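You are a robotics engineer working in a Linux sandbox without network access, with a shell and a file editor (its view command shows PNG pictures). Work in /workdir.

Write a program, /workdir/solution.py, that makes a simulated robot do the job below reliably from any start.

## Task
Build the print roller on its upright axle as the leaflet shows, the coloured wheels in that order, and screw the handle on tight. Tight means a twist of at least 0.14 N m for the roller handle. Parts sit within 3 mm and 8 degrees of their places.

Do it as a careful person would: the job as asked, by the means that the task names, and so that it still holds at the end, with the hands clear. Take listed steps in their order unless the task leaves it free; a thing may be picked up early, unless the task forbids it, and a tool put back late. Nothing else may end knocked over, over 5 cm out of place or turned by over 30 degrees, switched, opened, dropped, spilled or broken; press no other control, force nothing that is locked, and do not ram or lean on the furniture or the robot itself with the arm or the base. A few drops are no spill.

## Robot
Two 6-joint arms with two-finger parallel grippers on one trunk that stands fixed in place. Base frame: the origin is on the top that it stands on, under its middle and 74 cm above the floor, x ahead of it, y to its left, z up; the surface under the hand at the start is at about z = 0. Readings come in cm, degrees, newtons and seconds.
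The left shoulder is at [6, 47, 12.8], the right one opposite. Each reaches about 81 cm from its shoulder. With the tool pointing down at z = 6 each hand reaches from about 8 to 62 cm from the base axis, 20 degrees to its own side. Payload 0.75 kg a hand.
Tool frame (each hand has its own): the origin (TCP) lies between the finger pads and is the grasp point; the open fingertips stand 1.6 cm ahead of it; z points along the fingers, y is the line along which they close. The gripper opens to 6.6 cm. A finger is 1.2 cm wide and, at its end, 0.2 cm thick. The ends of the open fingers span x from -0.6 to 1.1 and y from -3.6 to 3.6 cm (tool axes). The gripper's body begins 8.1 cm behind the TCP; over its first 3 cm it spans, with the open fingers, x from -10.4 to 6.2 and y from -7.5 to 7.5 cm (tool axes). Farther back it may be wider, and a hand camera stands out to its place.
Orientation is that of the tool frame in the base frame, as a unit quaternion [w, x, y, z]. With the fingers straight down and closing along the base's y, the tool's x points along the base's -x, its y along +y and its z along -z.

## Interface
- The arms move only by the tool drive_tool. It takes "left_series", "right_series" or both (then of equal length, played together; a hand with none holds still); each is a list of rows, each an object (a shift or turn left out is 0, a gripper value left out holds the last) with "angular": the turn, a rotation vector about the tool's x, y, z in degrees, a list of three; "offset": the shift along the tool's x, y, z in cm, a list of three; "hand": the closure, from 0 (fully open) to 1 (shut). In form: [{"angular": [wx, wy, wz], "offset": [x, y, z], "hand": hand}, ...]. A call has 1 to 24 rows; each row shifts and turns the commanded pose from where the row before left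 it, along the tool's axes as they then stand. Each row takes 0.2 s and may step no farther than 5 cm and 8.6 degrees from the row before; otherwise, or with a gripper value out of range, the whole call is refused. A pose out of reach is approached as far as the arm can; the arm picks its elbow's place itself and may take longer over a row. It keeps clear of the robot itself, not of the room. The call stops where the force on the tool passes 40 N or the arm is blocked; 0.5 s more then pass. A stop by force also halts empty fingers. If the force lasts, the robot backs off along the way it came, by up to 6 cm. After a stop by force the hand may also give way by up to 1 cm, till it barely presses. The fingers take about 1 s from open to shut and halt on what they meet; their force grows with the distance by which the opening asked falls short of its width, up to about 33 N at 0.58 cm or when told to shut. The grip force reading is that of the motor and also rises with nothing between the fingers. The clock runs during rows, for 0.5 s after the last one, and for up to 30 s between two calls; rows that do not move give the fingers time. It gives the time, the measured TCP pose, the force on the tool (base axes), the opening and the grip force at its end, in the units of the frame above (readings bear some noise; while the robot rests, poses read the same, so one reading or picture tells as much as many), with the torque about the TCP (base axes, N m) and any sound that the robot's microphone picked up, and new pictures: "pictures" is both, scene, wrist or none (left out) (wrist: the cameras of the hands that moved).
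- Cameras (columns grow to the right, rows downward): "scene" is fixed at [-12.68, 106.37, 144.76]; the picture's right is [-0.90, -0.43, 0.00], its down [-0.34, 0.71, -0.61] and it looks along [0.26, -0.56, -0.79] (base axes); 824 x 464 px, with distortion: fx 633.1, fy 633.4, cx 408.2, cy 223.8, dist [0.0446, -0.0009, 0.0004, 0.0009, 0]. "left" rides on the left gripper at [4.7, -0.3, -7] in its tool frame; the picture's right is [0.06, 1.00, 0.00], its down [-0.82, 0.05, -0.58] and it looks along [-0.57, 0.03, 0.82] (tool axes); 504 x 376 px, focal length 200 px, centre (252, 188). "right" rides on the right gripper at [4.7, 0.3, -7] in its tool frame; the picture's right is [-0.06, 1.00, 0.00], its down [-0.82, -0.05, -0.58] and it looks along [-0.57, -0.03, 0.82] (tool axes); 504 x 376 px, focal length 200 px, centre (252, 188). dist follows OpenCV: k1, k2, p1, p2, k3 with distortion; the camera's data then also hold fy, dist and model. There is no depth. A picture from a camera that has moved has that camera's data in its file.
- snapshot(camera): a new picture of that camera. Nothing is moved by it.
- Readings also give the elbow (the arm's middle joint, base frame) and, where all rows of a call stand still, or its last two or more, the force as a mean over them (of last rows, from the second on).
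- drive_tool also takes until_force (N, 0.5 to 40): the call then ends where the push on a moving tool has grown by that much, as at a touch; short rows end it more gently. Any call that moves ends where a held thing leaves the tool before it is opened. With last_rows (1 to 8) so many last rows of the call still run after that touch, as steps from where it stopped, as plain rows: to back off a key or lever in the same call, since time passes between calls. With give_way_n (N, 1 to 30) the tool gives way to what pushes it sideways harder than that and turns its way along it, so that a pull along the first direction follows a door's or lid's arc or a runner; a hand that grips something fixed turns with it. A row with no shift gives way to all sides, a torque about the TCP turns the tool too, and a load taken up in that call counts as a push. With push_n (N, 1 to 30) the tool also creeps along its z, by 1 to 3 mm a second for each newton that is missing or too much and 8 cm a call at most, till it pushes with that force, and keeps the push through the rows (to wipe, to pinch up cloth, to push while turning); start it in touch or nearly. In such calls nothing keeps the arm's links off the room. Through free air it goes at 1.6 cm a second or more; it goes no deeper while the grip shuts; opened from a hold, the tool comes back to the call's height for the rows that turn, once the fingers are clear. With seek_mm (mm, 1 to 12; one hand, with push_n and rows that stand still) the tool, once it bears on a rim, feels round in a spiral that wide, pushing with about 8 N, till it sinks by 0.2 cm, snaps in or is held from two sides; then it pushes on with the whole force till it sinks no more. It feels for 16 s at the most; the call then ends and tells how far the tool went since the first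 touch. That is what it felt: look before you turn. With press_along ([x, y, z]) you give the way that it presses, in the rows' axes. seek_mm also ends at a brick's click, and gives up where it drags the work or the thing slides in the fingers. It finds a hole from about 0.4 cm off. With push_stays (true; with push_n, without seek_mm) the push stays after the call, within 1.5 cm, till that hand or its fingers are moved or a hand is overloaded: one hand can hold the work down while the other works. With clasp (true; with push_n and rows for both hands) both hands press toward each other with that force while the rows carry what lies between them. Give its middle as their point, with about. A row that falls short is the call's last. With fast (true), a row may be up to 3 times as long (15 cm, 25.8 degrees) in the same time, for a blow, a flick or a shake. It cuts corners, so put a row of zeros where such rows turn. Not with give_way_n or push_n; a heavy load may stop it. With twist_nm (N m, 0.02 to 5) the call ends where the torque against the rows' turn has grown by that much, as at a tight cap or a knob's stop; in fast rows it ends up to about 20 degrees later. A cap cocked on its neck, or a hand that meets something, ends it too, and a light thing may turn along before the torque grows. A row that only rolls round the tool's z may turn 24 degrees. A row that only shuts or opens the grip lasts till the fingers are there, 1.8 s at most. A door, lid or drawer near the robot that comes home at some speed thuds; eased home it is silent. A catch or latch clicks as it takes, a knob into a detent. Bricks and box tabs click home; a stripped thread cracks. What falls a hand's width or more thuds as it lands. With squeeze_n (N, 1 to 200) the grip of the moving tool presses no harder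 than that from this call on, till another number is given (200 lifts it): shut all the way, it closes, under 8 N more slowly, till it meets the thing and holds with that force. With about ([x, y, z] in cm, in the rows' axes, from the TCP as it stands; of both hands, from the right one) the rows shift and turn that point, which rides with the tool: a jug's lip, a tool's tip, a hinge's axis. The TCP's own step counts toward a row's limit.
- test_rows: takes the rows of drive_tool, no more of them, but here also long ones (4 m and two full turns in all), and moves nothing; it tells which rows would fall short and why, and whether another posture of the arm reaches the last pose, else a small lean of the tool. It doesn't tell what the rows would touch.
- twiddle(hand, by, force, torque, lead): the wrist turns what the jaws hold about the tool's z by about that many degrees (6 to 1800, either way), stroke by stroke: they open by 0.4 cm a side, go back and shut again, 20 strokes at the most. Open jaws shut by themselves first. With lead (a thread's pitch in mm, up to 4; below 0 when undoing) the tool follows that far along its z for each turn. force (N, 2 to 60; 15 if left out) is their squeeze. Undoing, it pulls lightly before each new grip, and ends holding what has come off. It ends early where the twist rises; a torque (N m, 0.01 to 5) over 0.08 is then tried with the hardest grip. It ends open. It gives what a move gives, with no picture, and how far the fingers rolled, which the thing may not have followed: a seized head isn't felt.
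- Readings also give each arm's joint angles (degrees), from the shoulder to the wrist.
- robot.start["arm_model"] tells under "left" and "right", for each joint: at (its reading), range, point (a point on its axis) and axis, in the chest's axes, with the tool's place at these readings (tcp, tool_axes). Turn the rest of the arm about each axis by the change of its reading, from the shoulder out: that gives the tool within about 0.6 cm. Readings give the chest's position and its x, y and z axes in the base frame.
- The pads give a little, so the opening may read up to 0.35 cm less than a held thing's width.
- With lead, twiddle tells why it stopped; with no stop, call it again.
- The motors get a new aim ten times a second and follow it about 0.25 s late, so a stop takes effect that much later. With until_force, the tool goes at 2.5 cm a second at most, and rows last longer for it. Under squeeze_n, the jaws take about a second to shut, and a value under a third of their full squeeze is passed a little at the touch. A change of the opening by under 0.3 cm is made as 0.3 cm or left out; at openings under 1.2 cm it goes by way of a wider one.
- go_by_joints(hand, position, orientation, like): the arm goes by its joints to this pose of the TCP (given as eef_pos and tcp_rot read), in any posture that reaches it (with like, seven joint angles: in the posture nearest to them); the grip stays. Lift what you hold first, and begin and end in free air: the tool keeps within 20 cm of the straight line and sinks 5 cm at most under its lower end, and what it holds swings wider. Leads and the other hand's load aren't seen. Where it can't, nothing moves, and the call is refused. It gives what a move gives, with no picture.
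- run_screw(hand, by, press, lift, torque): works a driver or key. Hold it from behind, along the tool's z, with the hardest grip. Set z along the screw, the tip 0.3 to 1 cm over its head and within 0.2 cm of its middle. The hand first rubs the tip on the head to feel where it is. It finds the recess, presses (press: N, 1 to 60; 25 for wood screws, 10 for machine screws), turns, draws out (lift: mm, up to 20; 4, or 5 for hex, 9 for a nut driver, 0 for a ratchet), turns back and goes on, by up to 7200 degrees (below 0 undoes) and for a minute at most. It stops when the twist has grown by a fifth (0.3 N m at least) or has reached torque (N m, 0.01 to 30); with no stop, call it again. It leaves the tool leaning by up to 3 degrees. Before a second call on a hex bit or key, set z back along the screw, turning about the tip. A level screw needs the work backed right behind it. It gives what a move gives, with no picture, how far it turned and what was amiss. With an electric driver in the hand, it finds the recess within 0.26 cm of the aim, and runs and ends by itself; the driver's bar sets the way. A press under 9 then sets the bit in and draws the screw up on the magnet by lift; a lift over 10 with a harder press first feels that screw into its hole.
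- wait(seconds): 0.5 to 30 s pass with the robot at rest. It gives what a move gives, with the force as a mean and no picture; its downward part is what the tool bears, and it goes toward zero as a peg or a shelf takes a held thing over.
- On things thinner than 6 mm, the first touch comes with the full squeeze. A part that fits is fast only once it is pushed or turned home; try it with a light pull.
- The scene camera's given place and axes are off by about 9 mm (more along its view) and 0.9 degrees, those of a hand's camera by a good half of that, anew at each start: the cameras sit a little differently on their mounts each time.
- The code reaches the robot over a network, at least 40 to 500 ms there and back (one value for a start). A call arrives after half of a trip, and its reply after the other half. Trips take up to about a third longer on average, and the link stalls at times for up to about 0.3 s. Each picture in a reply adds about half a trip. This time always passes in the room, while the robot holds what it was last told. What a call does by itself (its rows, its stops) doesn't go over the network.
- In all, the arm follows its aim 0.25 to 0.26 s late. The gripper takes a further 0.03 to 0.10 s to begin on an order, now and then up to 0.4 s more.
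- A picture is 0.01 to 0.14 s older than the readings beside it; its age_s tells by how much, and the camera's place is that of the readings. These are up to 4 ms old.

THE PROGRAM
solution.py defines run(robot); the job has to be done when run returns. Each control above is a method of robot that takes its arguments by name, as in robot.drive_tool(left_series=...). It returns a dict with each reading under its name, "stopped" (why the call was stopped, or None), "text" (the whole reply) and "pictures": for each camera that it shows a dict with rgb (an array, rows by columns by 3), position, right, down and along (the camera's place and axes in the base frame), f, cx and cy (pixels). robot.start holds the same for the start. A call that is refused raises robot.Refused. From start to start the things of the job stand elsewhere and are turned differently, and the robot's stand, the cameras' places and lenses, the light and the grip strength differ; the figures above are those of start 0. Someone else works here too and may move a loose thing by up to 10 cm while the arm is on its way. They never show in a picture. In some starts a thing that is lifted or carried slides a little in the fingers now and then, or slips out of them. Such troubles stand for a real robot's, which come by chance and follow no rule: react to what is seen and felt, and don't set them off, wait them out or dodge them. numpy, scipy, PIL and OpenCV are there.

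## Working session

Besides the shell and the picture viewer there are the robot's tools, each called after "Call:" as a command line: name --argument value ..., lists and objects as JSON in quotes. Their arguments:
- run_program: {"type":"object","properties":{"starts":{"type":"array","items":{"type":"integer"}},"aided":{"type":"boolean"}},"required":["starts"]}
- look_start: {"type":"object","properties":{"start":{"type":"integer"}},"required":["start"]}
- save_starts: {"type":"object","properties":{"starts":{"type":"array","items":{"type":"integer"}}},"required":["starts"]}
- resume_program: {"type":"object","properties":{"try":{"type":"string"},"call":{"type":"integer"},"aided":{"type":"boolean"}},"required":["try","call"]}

Start 0 reads:
time_s: 0.0
left_eef_pos: [31.12, 27.98, 33.08]
left_tcp_rot: [-0.004, 0.0, 1.0, 0.002]
left_force: [0.0, -0.1, -0.2]
left_wrist_torque: [0.01, 0.01, 0.02]
left_gripper_width: 6.6
left_grip_force: 0.1
left_joint angles: [37.1, -4.9, 0.0, 75.7, 0.1, 109.7, 37.1]
left_elbow: [8.69, 44.99, 43.17]
right_eef_pos: [28.75, -4.0, 27.22]
right_tcp_rot: [-0.004, -0.001, 1.0, -0.006]
right_force: [1.0, 0.5, -0.3]
right_wrist_torque: [-0.02, -0.02, 0.03]
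right_gripper_width: 6.6
right_grip_force: 0.0
right_joint angles: [62.1, 34.6, 0.0, 29.5, 0.1, 116.7, 62.0]
right_elbow: [16.3, -27.6, 34.1]
chest position: [0.01, -0.01, 12.78]
chest axes: [[1.0, 0.0, 0.0], [0.0, 1.0, 0.0], [0.0, 0.0, 1.0]]
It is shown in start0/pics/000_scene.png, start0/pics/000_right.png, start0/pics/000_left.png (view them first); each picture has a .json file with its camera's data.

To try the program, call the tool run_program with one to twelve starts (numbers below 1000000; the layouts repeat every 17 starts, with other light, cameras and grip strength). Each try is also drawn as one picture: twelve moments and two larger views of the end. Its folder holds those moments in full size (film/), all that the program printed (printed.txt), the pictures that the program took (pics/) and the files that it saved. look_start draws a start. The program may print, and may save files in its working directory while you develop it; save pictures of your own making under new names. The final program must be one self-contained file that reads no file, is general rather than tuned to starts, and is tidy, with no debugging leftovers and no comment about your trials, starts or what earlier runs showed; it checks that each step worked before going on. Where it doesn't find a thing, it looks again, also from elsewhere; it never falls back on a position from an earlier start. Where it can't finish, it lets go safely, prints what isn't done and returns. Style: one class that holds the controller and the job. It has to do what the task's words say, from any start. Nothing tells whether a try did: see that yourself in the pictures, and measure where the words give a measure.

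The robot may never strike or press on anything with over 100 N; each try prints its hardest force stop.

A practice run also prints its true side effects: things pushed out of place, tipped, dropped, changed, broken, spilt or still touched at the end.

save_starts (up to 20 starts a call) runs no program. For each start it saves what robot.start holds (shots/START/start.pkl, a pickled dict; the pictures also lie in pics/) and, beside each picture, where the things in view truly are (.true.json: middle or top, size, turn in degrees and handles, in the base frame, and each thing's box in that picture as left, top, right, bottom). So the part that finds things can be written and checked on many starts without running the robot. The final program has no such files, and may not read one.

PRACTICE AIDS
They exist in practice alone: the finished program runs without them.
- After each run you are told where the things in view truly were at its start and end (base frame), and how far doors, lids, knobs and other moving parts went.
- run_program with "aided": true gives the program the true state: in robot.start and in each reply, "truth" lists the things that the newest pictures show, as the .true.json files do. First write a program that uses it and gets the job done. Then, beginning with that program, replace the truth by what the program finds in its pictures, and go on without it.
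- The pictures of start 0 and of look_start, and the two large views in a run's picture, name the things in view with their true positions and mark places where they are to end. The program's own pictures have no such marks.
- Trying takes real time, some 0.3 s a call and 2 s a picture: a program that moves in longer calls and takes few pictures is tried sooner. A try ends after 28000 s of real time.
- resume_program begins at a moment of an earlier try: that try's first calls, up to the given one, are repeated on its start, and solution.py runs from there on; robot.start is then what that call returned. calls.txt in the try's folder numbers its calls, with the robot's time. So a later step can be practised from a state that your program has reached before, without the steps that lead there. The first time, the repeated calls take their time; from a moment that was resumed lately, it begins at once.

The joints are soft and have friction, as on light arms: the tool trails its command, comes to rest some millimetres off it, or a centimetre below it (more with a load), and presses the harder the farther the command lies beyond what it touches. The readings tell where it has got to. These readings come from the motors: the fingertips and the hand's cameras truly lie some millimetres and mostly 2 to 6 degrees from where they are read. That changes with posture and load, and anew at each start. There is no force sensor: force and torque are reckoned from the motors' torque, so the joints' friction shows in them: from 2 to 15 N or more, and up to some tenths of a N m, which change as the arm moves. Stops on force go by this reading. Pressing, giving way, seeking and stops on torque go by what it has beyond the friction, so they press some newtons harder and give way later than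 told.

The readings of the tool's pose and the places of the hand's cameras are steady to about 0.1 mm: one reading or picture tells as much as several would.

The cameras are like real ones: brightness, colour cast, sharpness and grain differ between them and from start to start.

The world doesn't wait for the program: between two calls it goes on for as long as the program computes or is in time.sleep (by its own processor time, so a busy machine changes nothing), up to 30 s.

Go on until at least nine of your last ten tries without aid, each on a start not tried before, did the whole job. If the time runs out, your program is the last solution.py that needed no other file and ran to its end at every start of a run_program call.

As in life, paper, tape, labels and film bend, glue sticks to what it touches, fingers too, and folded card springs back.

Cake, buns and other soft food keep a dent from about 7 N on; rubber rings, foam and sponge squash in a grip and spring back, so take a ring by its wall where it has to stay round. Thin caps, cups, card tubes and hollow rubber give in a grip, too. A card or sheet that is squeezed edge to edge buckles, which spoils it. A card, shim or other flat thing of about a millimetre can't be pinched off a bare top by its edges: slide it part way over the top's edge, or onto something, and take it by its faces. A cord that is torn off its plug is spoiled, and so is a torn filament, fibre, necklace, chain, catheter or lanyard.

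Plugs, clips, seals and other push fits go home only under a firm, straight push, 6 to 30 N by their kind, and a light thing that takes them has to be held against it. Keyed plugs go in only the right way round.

```bash
cd /workdir; ls -laR . | head -50; cat start0/pics/*.json; nproc; free -g; python3 -c "import cv2, scipy, numpy; print(cv2.__version__, scipy.__version__, numpy.__version__)"
```

```text
.:
total 16
drwxr-xr-x  4 agent agent 4096 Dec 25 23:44 .
drwxr-xr-x 22 root  root  4096 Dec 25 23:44 ..
drwxr-xr-x  2 agent agent 4096 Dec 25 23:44 pics
drwxr-xr-x  3 agent agent 4096 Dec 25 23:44 start0

./pics:
total 8
drwxr-xr-x 2 agent agent 4096 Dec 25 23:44 .
drwxr-xr-x 4 agent agent 4096 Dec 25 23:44 ..

./start0:
total 12
drwxr-xr-x 3 agent agent 4096 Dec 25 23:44 .
drwxr-xr-x 4 agent agent 4096 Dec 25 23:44 ..
drwxr-xr-x 2 agent agent 4096 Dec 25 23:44 pics

./start0/pics:
total 1188
drwxr-xr-x 2 agent agent   4096 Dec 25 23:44 .
drwxr-xr-x 3 agent agent   4096 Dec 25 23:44 ..
-rw-r--r-- 1 agent agent    195 Jan  1  1970 000_left.json
-rw-r--r-- 1 agent agent 256215 Jan  1  1970 000_left.png
-rw-r--r-- 1 agent agent    196 Jan  1  1970 000_right.json
-rw-r--r-- 1 agent agent 276804 Jan  1  1970 000_right.png
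-rw-r--r-- 1 agent agent    277 Jan  1  1970 000_scene.json
-rw-r--r-- 1 agent agent 657372 Jan  1  1970 000_scene.png
{"position": [26.41, 27.65, 40.27], "right": [-0.0591, 0.9983, 0.0032], "down": [0.8211, 0.0468, 0.5689], "along": [0.5677, 0.0363, -0.8224], "f": 199.6, "cx": 252.0, "cy": 188.0, "age_s": 0.098}{"position": [24.15, -3.6, 34.26], "right": [0.0584, 0.9982, -0.0134], "down": [0.8204, -0.0403, 0.5703], "along": [0.5688, -0.0442, -0.8213], "f": 199.6, "cx": 252.0, "cy": 188.0, "age_s": 0.106}{"position": [-12.68, 106.37, 144.76], "right": [-0.9047, -0.4261, 0.0], "down": [-0.3364, 0.7143, -0.6137], "along": [0.2615, -0.5552, -0.7896], "f": 633.1, "cx": 408.2, "cy": 223.8, "fy": 633.4, "dist": [0.0446, -0.0009, 0.0004, 0.0009, 0], "model": "radial", "age_s": 0.097}2
               total        used        free      shared  buff/cache   available
Mem:               3           0           3           0           0           3
Swap:              0           0           0
4.12.0 1.16.1 2.3.5
```

View /workdir/start0/pics/000_scene.png

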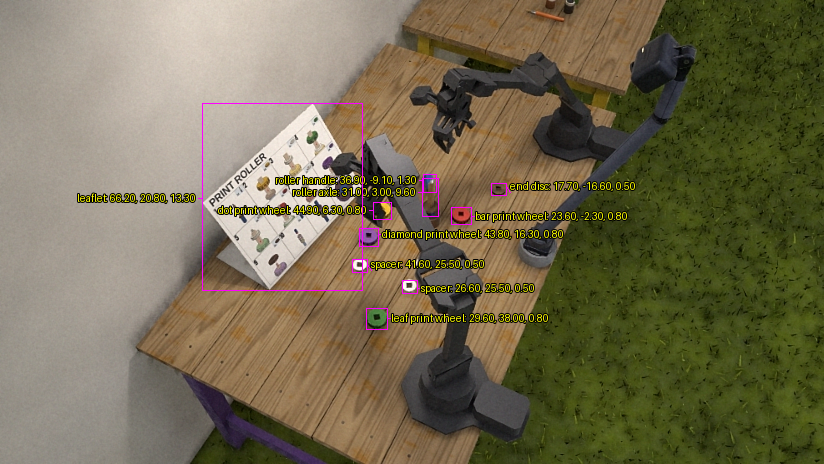

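View /workdir/start0/pics/000_right.png

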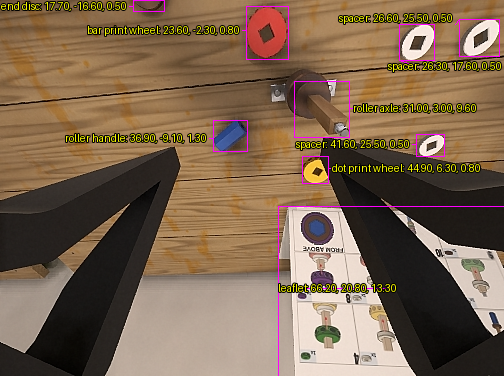

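View /workdir/start0/pics/000_left.png

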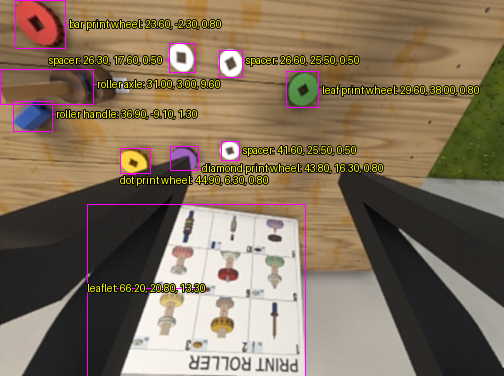

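Call:
save_starts --starts '[0,1,2,3,4,5,6,7,8,9,10,11,12,13,14,15,16]'

```text
shots/0: start.pkl, pics/000_scene.true.json, pics/000_right.true.json, pics/000_left.true.json
shots/1: start.pkl, pics/000_scene.true.json, pics/000_right.true.json, pics/000_left.true.json
shots/2: start.pkl, pics/000_scene.true.json, pics/000_right.true.json, pics/000_left.true.json
shots/3: start.pkl, pics/000_scene.true.json, pics/000_right.true.json, pics/000_left.true.json
shots/4: start.pkl, pics/000_scene.true.json, pics/000_right.true.json, pics/000_left.true.json
shots/5: start.pkl, pics/000_scene.true.json, pics/000_right.true.json, pics/000_left.true.json
shots/6: start.pkl, pics/000_scene.true.json, pics/000_right.true.json, pics/000_left.true.json
shots/7: start.pkl, pics/000_scene.true.json, pics/000_right.true.json, pics/000_left.true.json
shots/8: start.pkl, pics/000_scene.true.json, pics/000_right.true.json, pics/000_left.true.json
shots/9: start.pkl, pics/000_scene.true.json, pics/000_right.true.json, pics/000_left.true.json
shots/10: start.pkl, pics/000_scene.true.json, pics/000_right.true.json, pics/000_left.true.json
shots/11: start.pkl, pics/000_scene.true.json, pics/000_right.true.json, pics/000_left.true.json
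shots/12: start.pkl, pics/000_scene.true.json, pics/000_right.true.json, pics/000_left.true.json
shots/13: start.pkl, pics/000_scene.true.json, pics/000_right.true.json, pics/000_left.true.json
shots/14: start.pkl, pics/000_scene.true.json, pics/000_right.true.json, pics/000_left.true.json
shots/15: start.pkl, pics/000_scene.true.json, pics/000_right.true.json, pics/000_left.true.json
shots/16: start.pkl, pics/000_scene.true.json, pics/000_right.true.json, pics/000_left.true.json
```

```bash
cd /workdir; ls -R shots/0; cat shots/0/pics/000_scene.true.json; echo; python3 -c "
import pickle
d=pickle.load(open('shots/0/start.pkl','rb'))
for k,v in d.items():
    if k=='pictures':
        for c,p in v.items(): print(c,{a:(b if a!='rgb' else b.shape) for a,b in p.items()})
    else: print(k,repr(v))
"
```

```text
shots/0:
pics
start.pkl

shots/0/pics:
000_left.json
000_left.png
000_left.true.json
000_right.json
000_right.png
000_right.true.json
000_scene.json
000_scene.png
000_scene.true.json
{"time_s": 0.0, "things": [{"name": "dot print wheel", "centre": [44.9, 6.3, 0.8], "size": [5.2, 5.2, 1.6], "yaw": 152.0, "tilt": 0, "foot_top_z": [0.0, 1.6], "box": [373, 202, 391, 219]}, {"name": "spacer", "centre": [41.6, 25.5, 0.5], "size": [3.8, 3.8, 0.9], "yaw": -69.0, "tilt": 0, "foot_top_z": [0.0, 0.9], "box": [352, 259, 367, 272]}, {"name": "leaf print wheel", "centre": [29.6, 38.0, 0.8], "size": [5.2, 5.2, 1.6], "yaw": -53.0, "tilt": 0, "foot_top_z": [0.0, 1.6], "box": [366, 308, 387, 329]}, {"name": "spacer", "centre": [26.3, 17.6, 0.5], "size": [3.8, 3.8, 0.9], "yaw": 174.0, "tilt": 0, "foot_top_z": [0.0, 0.9]}, {"name": "bar print wheel", "centre": [23.6, -2.3, 0.8], "size": [5.2, 5.2, 1.6], "yaw": -66.0, "tilt": 0, "foot_top_z": [0.0, 1.6], "box": [451, 207, 471, 224]}, {"name":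 "spacer", "centre": [26.6, 25.5, 0.5], "size": [3.8, 3.8, 0.9], "yaw": -61.0, "tilt": 0, "foot_top_z": [0.0, 0.9], "box": [402, 280, 417, 293]}, {"name": "diamond print wheel", "centre": [43.8, 16.3, 0.8], "size": [5.2, 5.2, 1.6], "yaw": -66.0, "tilt": 0, "foot_top_z": [0.0, 1.6], "box": [359, 228, 378, 246]}, {"name": "end disc", "centre": [17.7, -16.6, 0.5], "size": [4.3, 4.3, 0.9], "yaw": 27.0, "tilt": 0, "foot_top_z": [0.0, 0.9], "box": [491, 183, 506, 195]}, {"name": "roller handle", "centre": [36.9, -9.1, 1.3], "size": [2.6, 3.0, 5.5], "yaw": -56.0, "tilt": 90, "foot_top_z": [0.0, 2.6], "box": [423, 174, 436, 192]}, {"name": "roller axle", "centre": [31.0, 3.0, 9.6], "size": [4.4, 4.4, 17.6], "yaw": -90.0, "tilt": 0, "foot_top_z": [0.8, 18.4], "box": [422, 178, 438, 216]}, {"name": "leaflet", "centre": [66.2, 20.8, 13.3], "size": [42.0, 19.3, 26.5], "yaw": -97.0, "tilt": 0, "foot_top_z": [0.0, 26.5], "box": [202, 103, 362, 290]}]}
stopped None
text 'time_s: 0.0\nleft_eef_pos: [31.12, 27.98, 33.08]\nleft_tcp_rot: [-0.004, 0.0, 1.0, 0.002]\nleft_force: [0.0, -0.1, -0.2]\nleft_wrist_torque: [0.01, 0.01, 0.02]\nleft_gripper_width: 6.6\nleft_grip_force: 0.1\nleft_joint angles: [37.1, -4.9, 0.0, 75.7, 0.1, 109.7, 37.1]\nleft_elbow: [8.69, 44.99, 43.17]\nright_eef_pos: [28.75, -4.0, 27.22]\nright_tcp_rot: [-0.004, -0.001, 1.0, -0.006]\nright_force: [1.0, 0.5, -0.3]\nright_wrist_torque: [-0.02, -0.02, 0.03]\nright_gripper_width: 6.6\nright_grip_force: 0.0\nright_joint angles: [62.1, 34.6, 0.0, 29.5, 0.1, 116.7, 62.0]\nright_elbow: [16.3, -27.6, 34.1]\nchest position: [0.01, -0.01, 12.78]\nchest axes: [[1.0, 0.0, 0.0], [0.0, 1.0, 0.0], [0.0, 0.0, 1.0]]'
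time_s 0.0
left_eef_pos [31.12, 27.98, 33.08]
left_tcp_rot [-0.004, 0.0, 1.0, 0.002]
left_force [0.0, -0.1, -0.2]
left_wrist_torque [0.01, 0.01, 0.02]
left_gripper_width 6.6
left_grip_force 0.1
left_joint angles [37.1, -4.9, 0.0, 75.7, 0.1, 109.7, 37.1]
left_elbow [8.69, 44.99, 43.17]
right_eef_pos [28.75, -4.0, 27.22]
right_tcp_rot [-0.004, -0.001, 1.0, -0.006]
right_force [1.0, 0.5, -0.3]
right_wrist_torque [-0.02, -0.02, 0.03]
right_gripper_width 6.6
right_grip_force 0.0
right_joint angles [62.1, 34.6, 0.0, 29.5, 0.1, 116.7, 62.0]
right_elbow [16.3, -27.6, 34.1]
chest position [0.01, -0.01, 12.78]
chest axes [[1.0, 0.0, 0.0], [0.0, 1.0, 0.0], [0.0, 0.0, 1.0]]
scene {'position': array([-12.68, 106.37, 144.76]), 'right': array([-0.9047, -0.4261,  0.    ]), 'down': array([-0.3364,  0.7143, -0.6137]), 'along': array([ 0.2615, -0.5552, -0.7896]), 'f': 633.1, 'cx': 408.2, 'cy': 223.8, 'fy': 633.4, 'dist': array([ 0.0446, -0.0009,  0.0004,  0.0009,  0.    ]), 'model': 'radial', 'age_s': 0.097, 'rgb': (464, 824, 3)}
right {'position': array([24.15, -3.6 , 34.26]), 'right': array([ 0.0584,  0.9982, -0.0134]), 'down': array([ 0.8204, -0.0403,  0.5703]), 'along': array([ 0.5688, -0.0442, -0.8213]), 'f': 199.6, 'cx': 252.0, 'cy': 188.0, 'age_s': 0.106, 'rgb': (376, 504, 3)}
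left {'position': array([26.41, 27.65, 40.27]), 'right': array([-0.0591,  0.9983,  0.0032]), 'down': array([0.8211, 0.0468, 0.5689]), 'along': array([ 0.5677,  0.0363, -0.8224]), 'f': 199.6, 'cx': 252.0, 'cy': 188.0, 'age_s': 0.098, 'rgb': (376, 504, 3)}
arm_model {'left': {'at': [37.11, -4.94, 0.0, 75.74, 0.15, 109.74, 37.06], 'range': [[-175.0, 175.0], [-104.0, 70.0], [0.0, 0.0], [2.0, 178.0], [-175.0, 175.0], [-105.0, 126.0], [-175.0, 175.0]], 'point': [[6.0, 47.0, -4.8], [6.0, 47.0, 0.0], [6.0, 47.0, 0.0], [8.67, 44.98, 30.4], [23.73, 33.58, 36.98], [31.27, 27.89, 40.27], [31.17, 27.93, 29.8]], 'axis': [[0.0, 0.0, -1.0], [0.6033, 0.7975, 0.0], [0.0, 0.0, 0.0], [0.6033, 0.7975, 0.0], [-0.7532, 0.5697, -0.3289], [0.6039, 0.797, -0.0024], [0.0089, -0.0038, 1.0]], 'slides': [False, False, False, False, False, False, False], 'tcp': [31.1, 27.96, 20.3], 'tool_axes': [[-1.0, 0.0008, 0.0081], [0.0009, 1.0, 0.0038], [-0.0081, 0.0038, -1.0]]}, 'right': {'at': [62.1, 34.61, 0.0, 29.52, 0.06, 116.66, 62.0], 'range': [[-175.0, 175.0], [-104.0, 70.0], [0.0, 0.0], [2.0, 178.0], [-175.0, 175.0], [-105.0, 126.0], [-175.0, 175.0]], 'point': [[6.0, -47.0, -4.8], [6.0, -47.0, 0.0], [6.0, -47.0, 0.0], [16.27, -27.61, 21.31], [24.69, -11.7, 30.04], [28.9, -3.75, 34.4], [28.82, -3.88, 23.92]], 'axis': [[0.0, 0.0, 1.0], [-0.8837, 0.468, 0.0], [0.0, 0.0, 0.0], [-0.8837, 0.468, 0.0], [0.4211, 0.7952, 0.4362], [-0.884, 0.4676, 0.0009], [-0.0074, -0.0119, -0.9999]], 'slides': [False, False, False, False, False, False, False], 'tcp': [28.76, -3.99, 14.43], 'tool_axes': [[-1.0, -0.0013, 0.0066], [-0.0013, 0.9999, -0.0119], [-0.0066, -0.0119, -0.9999]]}}
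```

```bash
cd /workdir; python3 -c "
import json,pickle
for s in range(17):
    d=json.load(open(f'shots/{s}/pics/000_scene.true.json'))
    st=pickle.load(open(f'shots/{s}/start.pkl','rb'))
    print('---',s, st['left_eef_pos'], st['right_eef_pos'], st['pictures']['scene']['position'], st['pictures']['scene']['f'],st['pictures']['left']['f'],st['chest position'], st['arm_model']['left']['point'][0])
    for t in d['things']: print('  ',t['name'],t['centre'],t['size'],t['yaw'],t['tilt'],t['foot_top_z'],{k:v for k,v in t.items() if k not in ('name','centre','size','yaw','tilt','foot_top_z','box')})
"
python3 -c "
from PIL import Image
for k,rng in enumerate([range(0,6),range(6,12),range(12,17)]):
    M=Image.new('RGB',(824*2,464*3))
    for i,s in enumerate(rng):
        M.paste(Image.open(f'shots/{s}/pics/000_scene.png'),((i%2)*824,(i//2)*464))
    M.save(f'/tmp/m{k}.png')
"
```

```text
--- 0 [31.12, 27.98, 33.08] [28.75, -4.0, 27.22] [-12.68 106.37 144.76] 633.1 199.6 [0.01, -0.01, 12.78] [6.0, 47.0, -4.8]
   dot print wheel [44.9, 6.3, 0.8] [5.2, 5.2, 1.6] 152.0 0 [0.0, 1.6] {}
   spacer [41.6, 25.5, 0.5] [3.8, 3.8, 0.9] -69.0 0 [0.0, 0.9] {}
   leaf print wheel [29.6, 38.0, 0.8] [5.2, 5.2, 1.6] -53.0 0 [0.0, 1.6] {}
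   spacer [26.3, 17.6, 0.5] [3.8, 3.8, 0.9] 174.0 0 [0.0, 0.9] {}
   bar print wheel [23.6, -2.3, 0.8] [5.2, 5.2, 1.6] -66.0 0 [0.0, 1.6] {}
   spacer [26.6, 25.5, 0.5] [3.8, 3.8, 0.9] -61.0 0 [0.0, 0.9] {}
   diamond print wheel [43.8, 16.3, 0.8] [5.2, 5.2, 1.6] -66.0 0 [0.0, 1.6] {}
   end disc [17.7, -16.6, 0.5] [4.3, 4.3, 0.9] 27.0 0 [0.0, 0.9] {}
   roller handle [36.9, -9.1, 1.3] [2.6, 3.0, 5.5] -56.0 90 [0.0, 2.6] {}
   roller axle [31.0, 3.0, 9.6] [4.4, 4.4, 17.6] -90.0 0 [0.8, 18.4] {}
   leaflet [66.2, 20.8, 13.3] [42.0, 19.3, 26.5] -97.0 0 [0.0, 26.5] {}
--- 1 [26.18, 12.52, 31.35] [27.29, -9.78, 29.45] [ -8.32 -30.6   96.16] 526.6 199.6 [0.01, -0.0, 12.78] [6.0, 47.0, -4.8]
   dot print wheel [21.2, -12.4, 0.8] [5.2, 5.2, 1.6] 91.0 0 [0.0, 1.6] {}
   spacer [16.9, 25.9, 0.5] [3.8, 3.8, 0.9] -165.0 0 [0.0, 0.9] {}
   leaf print wheel [21.5, 4.7, 0.8] [5.2, 5.2, 1.6] -64.0 0 [0.0, 1.6] {}
   spacer [19.3, 15.9, 0.5] [3.8, 3.8, 0.9] -74.0 0 [0.0, 0.9] {}
   bar print wheel [42.1, -4.6, 0.8] [5.2, 5.2, 1.6] 40.0 0 [0.0, 1.6] {}
   spacer [44.4, 15.4, 0.5] [3.8, 3.8, 0.9] 174.0 0 [0.0, 0.9] {}
   diamond print wheel [41.8, 32.7, 0.8] [5.2, 5.2, 1.6] -151.0 0 [0.0, 1.6] {}
   end disc [44.7, -20.9, 0.5] [4.3, 4.3, 0.9] -62.0 0 [0.0, 0.9] {}
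   roller handle [36.2, -16.5, 1.3] [2.6, 3.0, 5.5] -145.0 90 [0.0, 2.6] {}
   roller axle [31.0, 8.0, 9.6] [4.4, 4.4, 17.6] -90.0 0 [0.8, 18.4] {}
--- 2 [30.37, 18.24, 27.3] [33.47, -11.68, 27.2] [-30.94 -46.93  79.6 ] 633.1 199.6 [-0.0, -0.0, 12.79] [6.0, 47.0, -4.8]
   dot print wheel [9.1, -6.2, 0.8] [5.2, 5.2, 1.6] 53.0 0 [0.0, 1.6] {}
   spacer [35.4, 17.3, 0.5] [3.8, 3.8, 0.9] -109.0 0 [0.0, 0.9] {}
   leaf print wheel [16.5, 3.5, 0.8] [5.2, 5.2, 1.6] 96.0 0 [0.0, 1.6] {}
   spacer [20.6, 30.1, 0.5] [3.8, 3.8, 0.9] -151.0 0 [0.0, 0.9] {}
   bar print wheel [32.3, -22.5, 0.8] [5.2, 5.2, 1.6] 68.0 0 [0.0, 1.6] {}
   spacer [45.7, 40.3, 0.5] [3.8, 3.8, 0.9] 105.0 0 [0.0, 0.9] {}
   diamond print wheel [28.7, 27.4, 0.8] [5.2, 5.2, 1.6] -149.0 0 [0.0, 1.6] {}
   end disc [33.8, -8.1, 0.5] [4.3, 4.3, 0.9] 21.0 0 [0.0, 0.9] {}
   roller handle [42.3, 9.6, 1.3] [2.6, 3.0, 5.5] -33.0 90 [0.0, 2.6] {}
   roller axle [31.0, 8.0, 9.6] [4.4, 4.4, 17.6] -90.0 0 [0.8, 18.4] {}
   leaflet [62.6, 25.3, 13.3] [42.0, 19.3, 26.5] -99.0 0 [0.0, 26.5] {}
--- 3 [33.19, 25.45, 27.39] [28.39, -5.89, 27.21] [-76.07 -63.03  84.8 ] 633.1 199.6 [0.0, -0.02, 12.81] [6.0, 47.0, -4.8]
   dot print wheel [11.1, 11.4, 0.8] [5.2, 5.2, 1.6] 85.0 0 [0.0, 1.6] {}
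   spacer [36.6, 27.4, 0.5] [3.8, 3.8, 0.9] -165.0 0 [0.0, 0.9] {}
   leaf print wheel [4.8, 31.2, 0.8] [5.2, 5.2, 1.6] -138.0 0 [0.0, 1.6] {}
   spacer [26.4, 28.6, 0.5] [3.8, 3.8, 0.9] 43.0 0 [0.0, 0.9] {}
   bar print wheel [22.8, -4.6, 0.8] [5.2, 5.2, 1.6] -6.0 0 [0.0, 1.6] {}
   spacer [40.8, 15.0, 0.5] [3.8, 3.8, 0.9] -156.0 0 [0.0, 0.9] {}
   diamond print wheel [32.5, 16.2, 0.8] [5.2, 5.2, 1.6] -45.0 0 [0.0, 1.6] {}
   end disc [37.7, 5.9, 0.5] [4.3, 4.3, 0.9] 10.0 0 [0.0, 0.9] {}
   roller handle [24.6, -26.5, 1.3] [2.6, 3.0, 5.5] 0.0 90 [0.0, 2.6] {}
   roller axle [26.0, 8.0, 9.6] [4.4, 4.4, 17.6] -90.0 0 [0.8, 18.4] {}
   leaflet [58.3, 31.1, 13.3] [42.0, 19.3, 26.5] -100.0 0 [0.0, 26.5] {}
--- 4 [27.84, 8.29, 27.25] [32.01, -15.12, 27.34] [-24.66  66.74 120.55] 633.1 199.6 [-0.0, 0.01, 12.8] [6.0, 47.0, -4.8]
   dot print wheel [24.8, -28.0, 0.8] [5.2, 5.2, 1.6] 70.0 0 [0.0, 1.6] {}
   spacer [19.6, 27.2, 0.5] [3.8, 3.8, 0.9] -158.0 0 [0.0, 0.9] {}
   leaf print wheel [25.9, 16.3, 0.8] [5.2, 5.2, 1.6] 74.0 0 [0.0, 1.6] {}
   spacer [44.2, 10.3, 0.5] [3.8, 3.8, 0.9] -10.0 0 [0.0, 0.9] {}
   bar print wheel [12.9, 5.7, 0.8] [5.2, 5.2, 1.6] -133.0 0 [0.0, 1.6] {}
   spacer [27.9, 32.1, 0.5] [3.8, 3.8, 0.9] 132.0 0 [0.0, 0.9] {}
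   diamond print wheel [31.3, -5.3, 0.8] [5.2, 5.2, 1.6] -66.0 0 [0.0, 1.6] {}
   end disc [25.8, -19.9, 0.5] [4.3, 4.3, 0.9] -107.0 0 [0.0, 0.9] {}
   roller handle [20.3, -3.8, 1.3] [2.6, 3.0, 5.5] 82.0 90 [0.0, 2.6] {}
   roller axle [26.0, 8.0, 9.6] [4.4, 4.4, 17.6] -90.0 0 [0.8, 18.4] {}
   leaflet [59.8, 21.8, 13.3] [42.0, 19.3, 26.5] -86.0 0 [0.0, 26.5] {}
--- 5 [31.5, 16.29, 27.35] [28.23, -6.71, 27.24] [-39.21 -41.68  76.9 ] 548.5 199.6 [-0.01, 0.0, 12.8] [6.0, 47.0, -4.8]
   dot print wheel [25.5, 18.8, 0.8] [5.2, 5.2, 1.6] 5.0 0 [0.0, 1.6] {}
   spacer [31.4, 48.3, 0.5] [3.8, 3.8, 0.9] 171.0 0 [0.0, 0.9] {}
   leaf print wheel [34.6, 7.1, 0.8] [5.2, 5.2, 1.6] -60.0 0 [0.0, 1.6] {}
   spacer [10.4, 30.0, 0.5] [3.8, 3.8, 0.9] 167.0 0 [0.0, 0.9] {}
   bar print wheel [26.0, -6.5, 0.8] [5.2, 5.2, 1.6] 59.0 0 [0.0, 1.6] {}
   spacer [30.1, 41.7, 0.5] [3.8, 3.8, 0.9] 111.0 0 [0.0, 0.9] {}
   diamond print wheel [10.2, 4.4, 0.8] [5.2, 5.2, 1.6] -82.0 0 [0.0, 1.6] {}
   end disc [10.0, -30.6, 0.5] [4.3, 4.3, 0.9] 56.0 0 [0.0, 0.9] {}
   roller handle [44.6, -14.2, 1.3] [2.6, 3.0, 5.5] -19.0 90 [0.0, 2.6] {}
   roller axle [21.0, 8.0, 9.6] [4.4, 4.4, 17.6] -90.0 0 [0.8, 18.4] {}
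   leaflet [52.1, 30.1, 13.3] [42.0, 19.3, 26.5] -95.0 0 [0.0, 26.5] {}
--- 6 [31.63, 15.99, 29.5] [27.95, -7.75, 27.28] [  0.63  13.88 106.98] 588.2 199.6 [0.02, -0.01, 12.81] [6.0, 47.0, -4.8]
   dot print wheel [15.7, -12.6, 0.8] [5.2, 5.2, 1.6] -6.0 0 [0.0, 1.6] {}
   spacer [40.5, 5.1, 0.5] [3.8, 3.8, 0.9] -47.0 0 [0.0, 0.9] {}
   leaf print wheel [31.9, 15.4, 0.8] [5.2, 5.2, 1.6] -137.0 0 [0.0, 1.6] {}
   spacer [43.5, 26.8, 0.5] [3.8, 3.8, 0.9] 112.0 0 [0.0, 0.9] {}
   bar print wheel [19.2, 14.2, 0.8] [5.2, 5.2, 1.6] 45.0 0 [0.0, 1.6] {}
   spacer [34.5, 45.0, 0.5] [3.8, 3.8, 0.9] -131.0 0 [0.0, 0.9] {}
   diamond print wheel [42.2, 15.4, 0.8] [5.2, 5.2, 1.6] 55.0 0 [0.0, 1.6] {}
   end disc [22.2, -20.6, 0.5] [4.3, 4.3, 0.9] 65.0 0 [0.0, 0.9] {}
   roller handle [38.9, -7.3, 1.3] [2.6, 3.0, 5.5] 125.0 90 [0.0, 2.6] {}
   roller axle [31.0, -2.0, 9.6] [4.4, 4.4, 17.6] -90.0 0 [0.8, 18.4] {}
   leaflet [58.9, 10.5, 13.3] [42.0, 19.3, 26.5] -92.0 0 [0.0, 26.5] {}
--- 7 [32.04, 26.97, 30.43] [30.04, -46.97, 32.62] [-16.23 -54.11  97.56] 633.1 199.6 [0.0, -0.0, 12.8] [6.0, 47.0, -4.8]
   dot print wheel [22.6, 12.7, 0.8] [5.2, 5.2, 1.6] -112.0 0 [0.0, 1.6] {}
   spacer [22.9, 21.9, 0.5] [3.8, 3.8, 0.9] -36.0 0 [0.0, 0.9] {}
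   leaf print wheel [46.8, 55.7, 0.8] [5.2, 5.2, 1.6] 83.0 0 [0.0, 1.6] {}
   spacer [31.0, 25.5, 0.5] [3.8, 3.8, 0.9] -134.0 0 [0.0, 0.9] {}
   bar print wheel [29.0, 2.7, 0.8] [5.2, 5.2, 1.6] -66.0 0 [0.0, 1.6] {}
   spacer [23.7, 51.7, 0.5] [3.8, 3.8, 0.9] 30.0 0 [0.0, 0.9] {}
   diamond print wheel [38.5, 10.2, 0.8] [5.2, 5.2, 1.6] 29.0 0 [0.0, 1.6] {}
   end disc [47.7, -8.6, 0.5] [4.3, 4.3, 0.9] -90.0 0 [0.0, 0.9] {}
   roller handle [34.9, -19.6, 1.3] [2.6, 3.0, 5.5] 80.0 90 [0.0, 2.6] {}
   roller axle [31.0, 13.0, 9.6] [4.4, 4.4, 17.6] -90.0 0 [0.8, 18.4] {}
   leaflet [61.6, 31.3, 13.3] [42.0, 19.3, 26.5] -89.0 0 [0.0, 26.5] {}
--- 8 [27.46, 9.39, 30.1] [32.21, -14.71, 27.35] [ -9.49 -37.05  83.29] 527.9 199.6 [-0.01, -0.0, 12.81] [6.0, 47.0, -4.8]
   dot print wheel [43.5, -11.8, 0.8] [5.2, 5.2, 1.6] 6.0 0 [0.0, 1.6] {}
   spacer [20.3, 22.3, 0.5] [3.8, 3.8, 0.9] -97.0 0 [0.0, 0.9] {}
   leaf print wheel [15.7, 9.3, 0.8] [5.2, 5.2, 1.6] -12.0 0 [0.0, 1.6] {}
   spacer [29.8, 35.7, 0.5] [3.8, 3.8, 0.9] -49.0 0 [0.0, 0.9] {}
   bar print wheel [33.0, -6.8, 0.8] [5.2, 5.2, 1.6] -94.0 0 [0.0, 1.6] {}
   spacer [28.5, 21.3, 0.5] [3.8, 3.8, 0.9] 68.0 0 [0.0, 0.9] {}
   diamond print wheel [37.8, 4.6, 0.8] [5.2, 5.2, 1.6] 91.0 0 [0.0, 1.6] {}
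   end disc [8.1, -10.6, 0.5] [4.3, 4.3, 0.9] -141.0 0 [0.0, 0.9] {}
   roller handle [22.0, -10.0, 1.3] [2.6, 3.0, 5.5] 62.0 90 [0.0, 2.6] {}
   roller axle [26.0, 3.0, 9.6] [4.4, 4.4, 17.6] -90.0 0 [0.8, 18.4] {}
   leaflet [55.7, 28.6, 13.3] [42.0, 19.3, 26.5] -82.0 0 [0.0, 26.5] {}
--- 9 [29.41, 19.83, 30.85] [28.76, -4.06, 27.22] [-38.4  124.5  124.62] 633.1 199.6 [0.0, 0.01, 12.79] [6.0, 47.0, -4.8]
   dot print wheel [41.3, -26.2, 0.8] [5.2, 5.2, 1.6] -62.0 0 [0.0, 1.6] {}
   spacer [32.5, 37.9, 0.5] [3.8, 3.8, 0.9] -61.0 0 [0.0, 0.9] {}
   leaf print wheel [28.2, 27.0, 0.8] [5.2, 5.2, 1.6] -41.0 0 [0.0, 1.6] {}
   spacer [21.4, 43.8, 0.5] [3.8, 3.8, 0.9] -16.0 0 [0.0, 0.9] {}
   bar print wheel [33.5, -4.7, 0.8] [5.2, 5.2, 1.6] -56.0 0 [0.0, 1.6] {}
   spacer [24.0, 50.7, 0.5] [3.8, 3.8, 0.9] 79.0 0 [0.0, 0.9] {}
   diamond print wheel [37.1, 26.3, 0.8] [5.2, 5.2, 1.6] -118.0 0 [0.0, 1.6] {}
   end disc [20.1, -7.9, 0.5] [4.3, 4.3, 0.9] 157.0 0 [0.0, 0.9] {}
   roller handle [43.2, 6.4, 1.3] [2.6, 3.0, 5.5] -119.0 90 [0.0, 2.6] {}
   roller axle [26.0, 8.0, 9.6] [4.4, 4.4, 17.6] -90.0 0 [0.8, 18.4] {}
   leaflet [59.3, 19.8, 13.3] [42.0, 19.3, 26.5] -94.0 0 [0.0, 26.5] {}
--- 10 [30.78, 17.61, 30.52] [33.62, -11.2, 27.18] [-13.5  -45.4   70.23] 582.2 199.6 [0.01, -0.0, 12.79] [6.0, 47.0, -4.8]
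   dot print wheel [32.4, 7.4, 0.8] [5.2, 5.2, 1.6] 150.0 0 [0.0, 1.6] {}
   spacer [20.3, 17.1, 0.5] [3.8, 3.8, 0.9] -48.0 0 [0.0, 0.9] {}
   leaf print wheel [30.3, 30.0, 0.8] [5.2, 5.2, 1.6] 73.0 0 [0.0, 1.6] {}
   spacer [45.7, 11.9, 0.5] [3.8, 3.8, 0.9] -2.0 0 [0.0, 0.9] {}
   bar print wheel [26.6, -13.4, 0.8] [5.2, 5.2, 1.6] 110.0 0 [0.0, 1.6] {}
   spacer [39.1, 19.8, 0.5] [3.8, 3.8, 0.9] 169.0 0 [0.0, 0.9] {}
   diamond print wheel [40.6, -4.3, 0.8] [5.2, 5.2, 1.6] 84.0 0 [0.0, 1.6] {}
   end disc [14.6, -10.9, 0.5] [4.3, 4.3, 0.9] -98.0 0 [0.0, 0.9] {}
   roller handle [36.4, -12.6, 1.3] [2.6, 3.0, 5.5] -32.0 90 [0.0, 2.6] {}
   roller axle [31.0, -2.0, 9.6] [4.4, 4.4, 17.6] -90.0 0 [0.8, 18.4] {}
   leaflet [63.1, 22.0, 13.3] [42.0, 19.3, 26.5] -100.0 0 [0.0, 26.5] {}
--- 11 [30.08, 47.06, 31.4] [31.64, -27.43, 31.84] [-33.75  59.97 122.15] 633.1 199.6 [-0.01, -0.0, 12.81] [6.0, 47.0, -4.8]
   dot print wheel [21.3, 2.3, 0.8] [5.2, 5.2, 1.6] -100.0 0 [0.0, 1.6] {}
   spacer [5.0, 13.9, 0.5] [3.8, 3.8, 0.9] -169.0 0 [0.0, 0.9] {}
   leaf print wheel [36.0, -2.9, 0.8] [5.2, 5.2, 1.6] 140.0 0 [0.0, 1.6] {}
   spacer [25.5, 20.8, 0.5] [3.8, 3.8, 0.9] -172.0 0 [0.0, 0.9] {}
   bar print wheel [36.1, -17.7, 0.8] [5.2, 5.2, 1.6] 19.0 0 [0.0, 1.6] {}
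   spacer [27.9, 7.7, 0.5] [3.8, 3.8, 0.9] -177.0 0 [0.0, 0.9] {}
   diamond print wheel [10.7, -5.3, 0.8] [5.2, 5.2, 1.6] -147.0 0 [0.0, 1.6] {}
   end disc [9.8, -33.9, 0.5] [4.3, 4.3, 0.9] 141.0 0 [0.0, 0.9] {}
   roller handle [11.8, -15.2, 1.3] [2.6, 3.0, 5.5] 133.0 90 [0.0, 2.6] {}
   roller axle [26.0, -7.0, 9.6] [4.4, 4.4, 17.6] -90.0 0 [0.8, 18.4] {}
--- 12 [39.65, 46.96, 26.94] [32.88, -25.91, 27.39] [-22.34 -39.93  72.57] 530.2 199.6 [-0.0, -0.0, 12.81] [6.0, 47.0, -4.8]
   dot print wheel [24.2, -1.7, 0.8] [5.2, 5.2, 1.6] -24.0 0 [0.0, 1.6] {}
   spacer [38.4, -10.2, 0.5] [3.8, 3.8, 0.9] -1.0 0 [0.0, 0.9] {}
   leaf print wheel [14.4, 20.8, 0.8] [5.2, 5.2, 1.6] -88.0 0 [0.0, 1.6] {}
   spacer [41.4, 7.2, 0.5] [3.8, 3.8, 0.9] -49.0 0 [0.0, 0.9] {}
   bar print wheel [39.0, -19.0, 0.8] [5.2, 5.2, 1.6] 115.0 0 [0.0, 1.6] {}
   spacer [33.6, 27.7, 0.5] [3.8, 3.8, 0.9] -103.0 0 [0.0, 0.9] {}
   diamond print wheel [17.8, -16.6, 0.8] [5.2, 5.2, 1.6] 16.0 0 [0.0, 1.6] {}
   end disc [41.8, -3.6, 0.5] [4.3, 4.3, 0.9] -45.0 0 [0.0, 0.9] {}
   roller handle [19.2, -23.5, 1.3] [2.6, 3.0, 5.5] 6.0 90 [0.0, 2.6] {}
   roller axle [31.0, -12.0, 9.6] [4.4, 4.4, 17.6] -90.0 0 [0.8, 18.4] {}
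--- 13 [30.18, 18.64, 29.65] [28.62, -4.95, 27.18] [-20.99 -47.12  83.68] 526.4 199.6 [0.0, -0.01, 12.81] [6.0, 47.0, -4.8]
   dot print wheel [13.3, -25.0, 0.8] [5.2, 5.2, 1.6] -62.0 0 [0.0, 1.6] {}
   spacer [26.3, 1.2, 0.5] [3.8, 3.8, 0.9] 102.0 0 [0.0, 0.9] {}
   leaf print wheel [38.6, 7.3, 0.8] [5.2, 5.2, 1.6] -97.0 0 [0.0, 1.6] {}
   spacer [37.6, 16.4, 0.5] [3.8, 3.8, 0.9] -19.0 0 [0.0, 0.9] {}
   bar print wheel [13.9, 5.6, 0.8] [5.2, 5.2, 1.6] -32.0 0 [0.0, 1.6] {}
   spacer [41.7, 42.3, 0.5] [3.8, 3.8, 0.9] 44.0 0 [0.0, 0.9] {}
   diamond print wheel [32.3, 24.8, 0.8] [5.2, 5.2, 1.6] 26.0 0 [0.0, 1.6] {}
   end disc [32.7, -18.4, 0.5] [4.3, 4.3, 0.9] -74.0 0 [0.0, 0.9] {}
   roller handle [49.0, 3.0, 1.3] [2.6, 3.0, 5.5] -53.0 90 [0.0, 2.6] {}
   roller axle [31.0, 8.0, 9.6] [4.4, 4.4, 17.6] -90.0 0 [0.8, 18.4] {}
   leaflet [57.2, 31.6, 13.3] [42.0, 19.3, 26.5] -93.0 0 [0.0, 26.5] {}
--- 14 [28.91, 3.21, 27.23] [27.43, -31.63, 34.54] [-52.23  64.32 101.  ] 633.1 199.6 [-0.0, 0.01, 12.81] [6.0, 47.0, -4.8]
   dot print wheel [51.5, -21.9, 0.8] [5.2, 5.2, 1.6] 159.0 0 [0.0, 1.6] {}
   spacer [34.2, 13.4, 0.5] [3.8, 3.8, 0.9] 29.0 0 [0.0, 0.9] {}
   leaf print wheel [16.8, -3.4, 0.8] [5.2, 5.2, 1.6] 124.0 0 [0.0, 1.6] {}
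   spacer [20.5, 27.1, 0.5] [3.8, 3.8, 0.9] -133.0 0 [0.0, 0.9] {}
   bar print wheel [5.5, -23.4, 0.8] [5.2, 5.2, 1.6] -142.0 0 [0.0, 1.6] {}
   spacer [25.6, 13.0, 0.5] [3.8, 3.8, 0.9] -151.0 0 [0.0, 0.9] {}
   diamond print wheel [45.0, -2.1, 0.8] [5.2, 5.2, 1.6] 56.0 0 [0.0, 1.6] {}
   end disc [21.6, -27.3, 0.5] [4.3, 4.3, 0.9] 156.0 0 [0.0, 0.9] {}
   roller handle [34.4, -20.4, 1.3] [2.6, 3.0, 5.5] -121.0 90 [0.0, 2.6] {}
   roller axle [31.0, -2.0, 9.6] [4.4, 4.4, 17.6] -90.0 0 [0.8, 18.4] {}
   leaflet [65.2, 10.5, 13.3] [42.0, 19.3, 26.5] -82.0 0 [0.0, 26.5] {}
--- 15 [30.43, 18.22, 27.38] [27.82, -8.21, 27.33] [  0.96   9.13 110.97] 627.9 199.6 [-0.0, 0.01, 12.8] [6.0, 47.0, -4.8]
   dot print wheel [18.0, -5.8, 0.8] [5.2, 5.2, 1.6] 45.0 0 [0.0, 1.6] {}
   spacer [40.8, 27.8, 0.5] [3.8, 3.8, 0.9] 9.0 0 [0.0, 0.9] {}
   leaf print wheel [26.1, 15.5, 0.8] [5.2, 5.2, 1.6] -104.0 0 [0.0, 1.6] {}
   spacer [26.2, 43.2, 0.5] [3.8, 3.8, 0.9] 103.0 0 [0.0, 0.9] {}
   bar print wheel [30.0, -26.8, 0.8] [5.2, 5.2, 1.6] 25.0 0 [0.0, 1.6] {}
   spacer [41.8, 2.0, 0.5] [3.8, 3.8, 0.9] -69.0 0 [0.0, 0.9] {}
   diamond print wheel [32.4, 33.2, 0.8] [5.2, 5.2, 1.6] -49.0 0 [0.0, 1.6] {}
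   end disc [19.2, 7.2, 0.5] [4.3, 4.3, 0.9] 110.0 0 [0.0, 0.9] {}
   roller handle [40.2, -4.9, 1.3] [2.6, 3.0, 5.5] -19.0 90 [0.0, 2.6] {}
   roller axle [31.0, 3.0, 9.6] [4.4, 4.4, 17.6] -90.0 0 [0.8, 18.4] {}
   leaflet [61.2, 27.4, 13.3] [42.0, 19.3, 26.5] -92.0 0 [0.0, 26.5] {}
--- 16 [33.68, 11.09, 27.27] [26.24, -12.39, 30.28] [-69.66 -95.65 113.57] 633.1 199.6 [-0.03, 0.01, 12.8] [6.0, 47.0, -4.8]
   dot print wheel [40.3, -29.8, 0.8] [5.2, 5.2, 1.6] -20.0 0 [0.0, 1.6] {}
   leaf print wheel [38.1, 27.5, 0.8] [5.2, 5.2, 1.6] 125.0 0 [0.0, 1.6] {}
   spacer [24.1, 11.8, 0.5] [3.8, 3.8, 0.9] -25.0 0 [0.0, 0.9] {}
   bar print wheel [20.5, -6.0, 0.8] [5.2, 5.2, 1.6] 88.0 0 [0.0, 1.6] {}
   spacer [27.8, 39.4, 0.5] [3.8, 3.8, 0.9] 122.0 0 [0.0, 0.9] {}
   diamond print wheel [34.3, -5.9, 0.8] [5.2, 5.2, 1.6] -59.0 0 [0.0, 1.6] {}
   end disc [30.2, 18.7, 0.5] [4.3, 4.3, 0.9] -65.0 0 [0.0, 0.9] {}
   roller handle [55.3, -23.8, 1.3] [2.6, 3.0, 5.5] -148.0 90 [0.0, 2.6] {}
   roller axle [31.0, 8.0, 9.6] [4.4, 4.4, 17.6] -90.0 0 [0.8, 18.4] {}
   leaflet [60.9, 31.5, 13.3] [42.0, 19.3, 26.5] -91.0 0 [0.0, 26.5] {}
```

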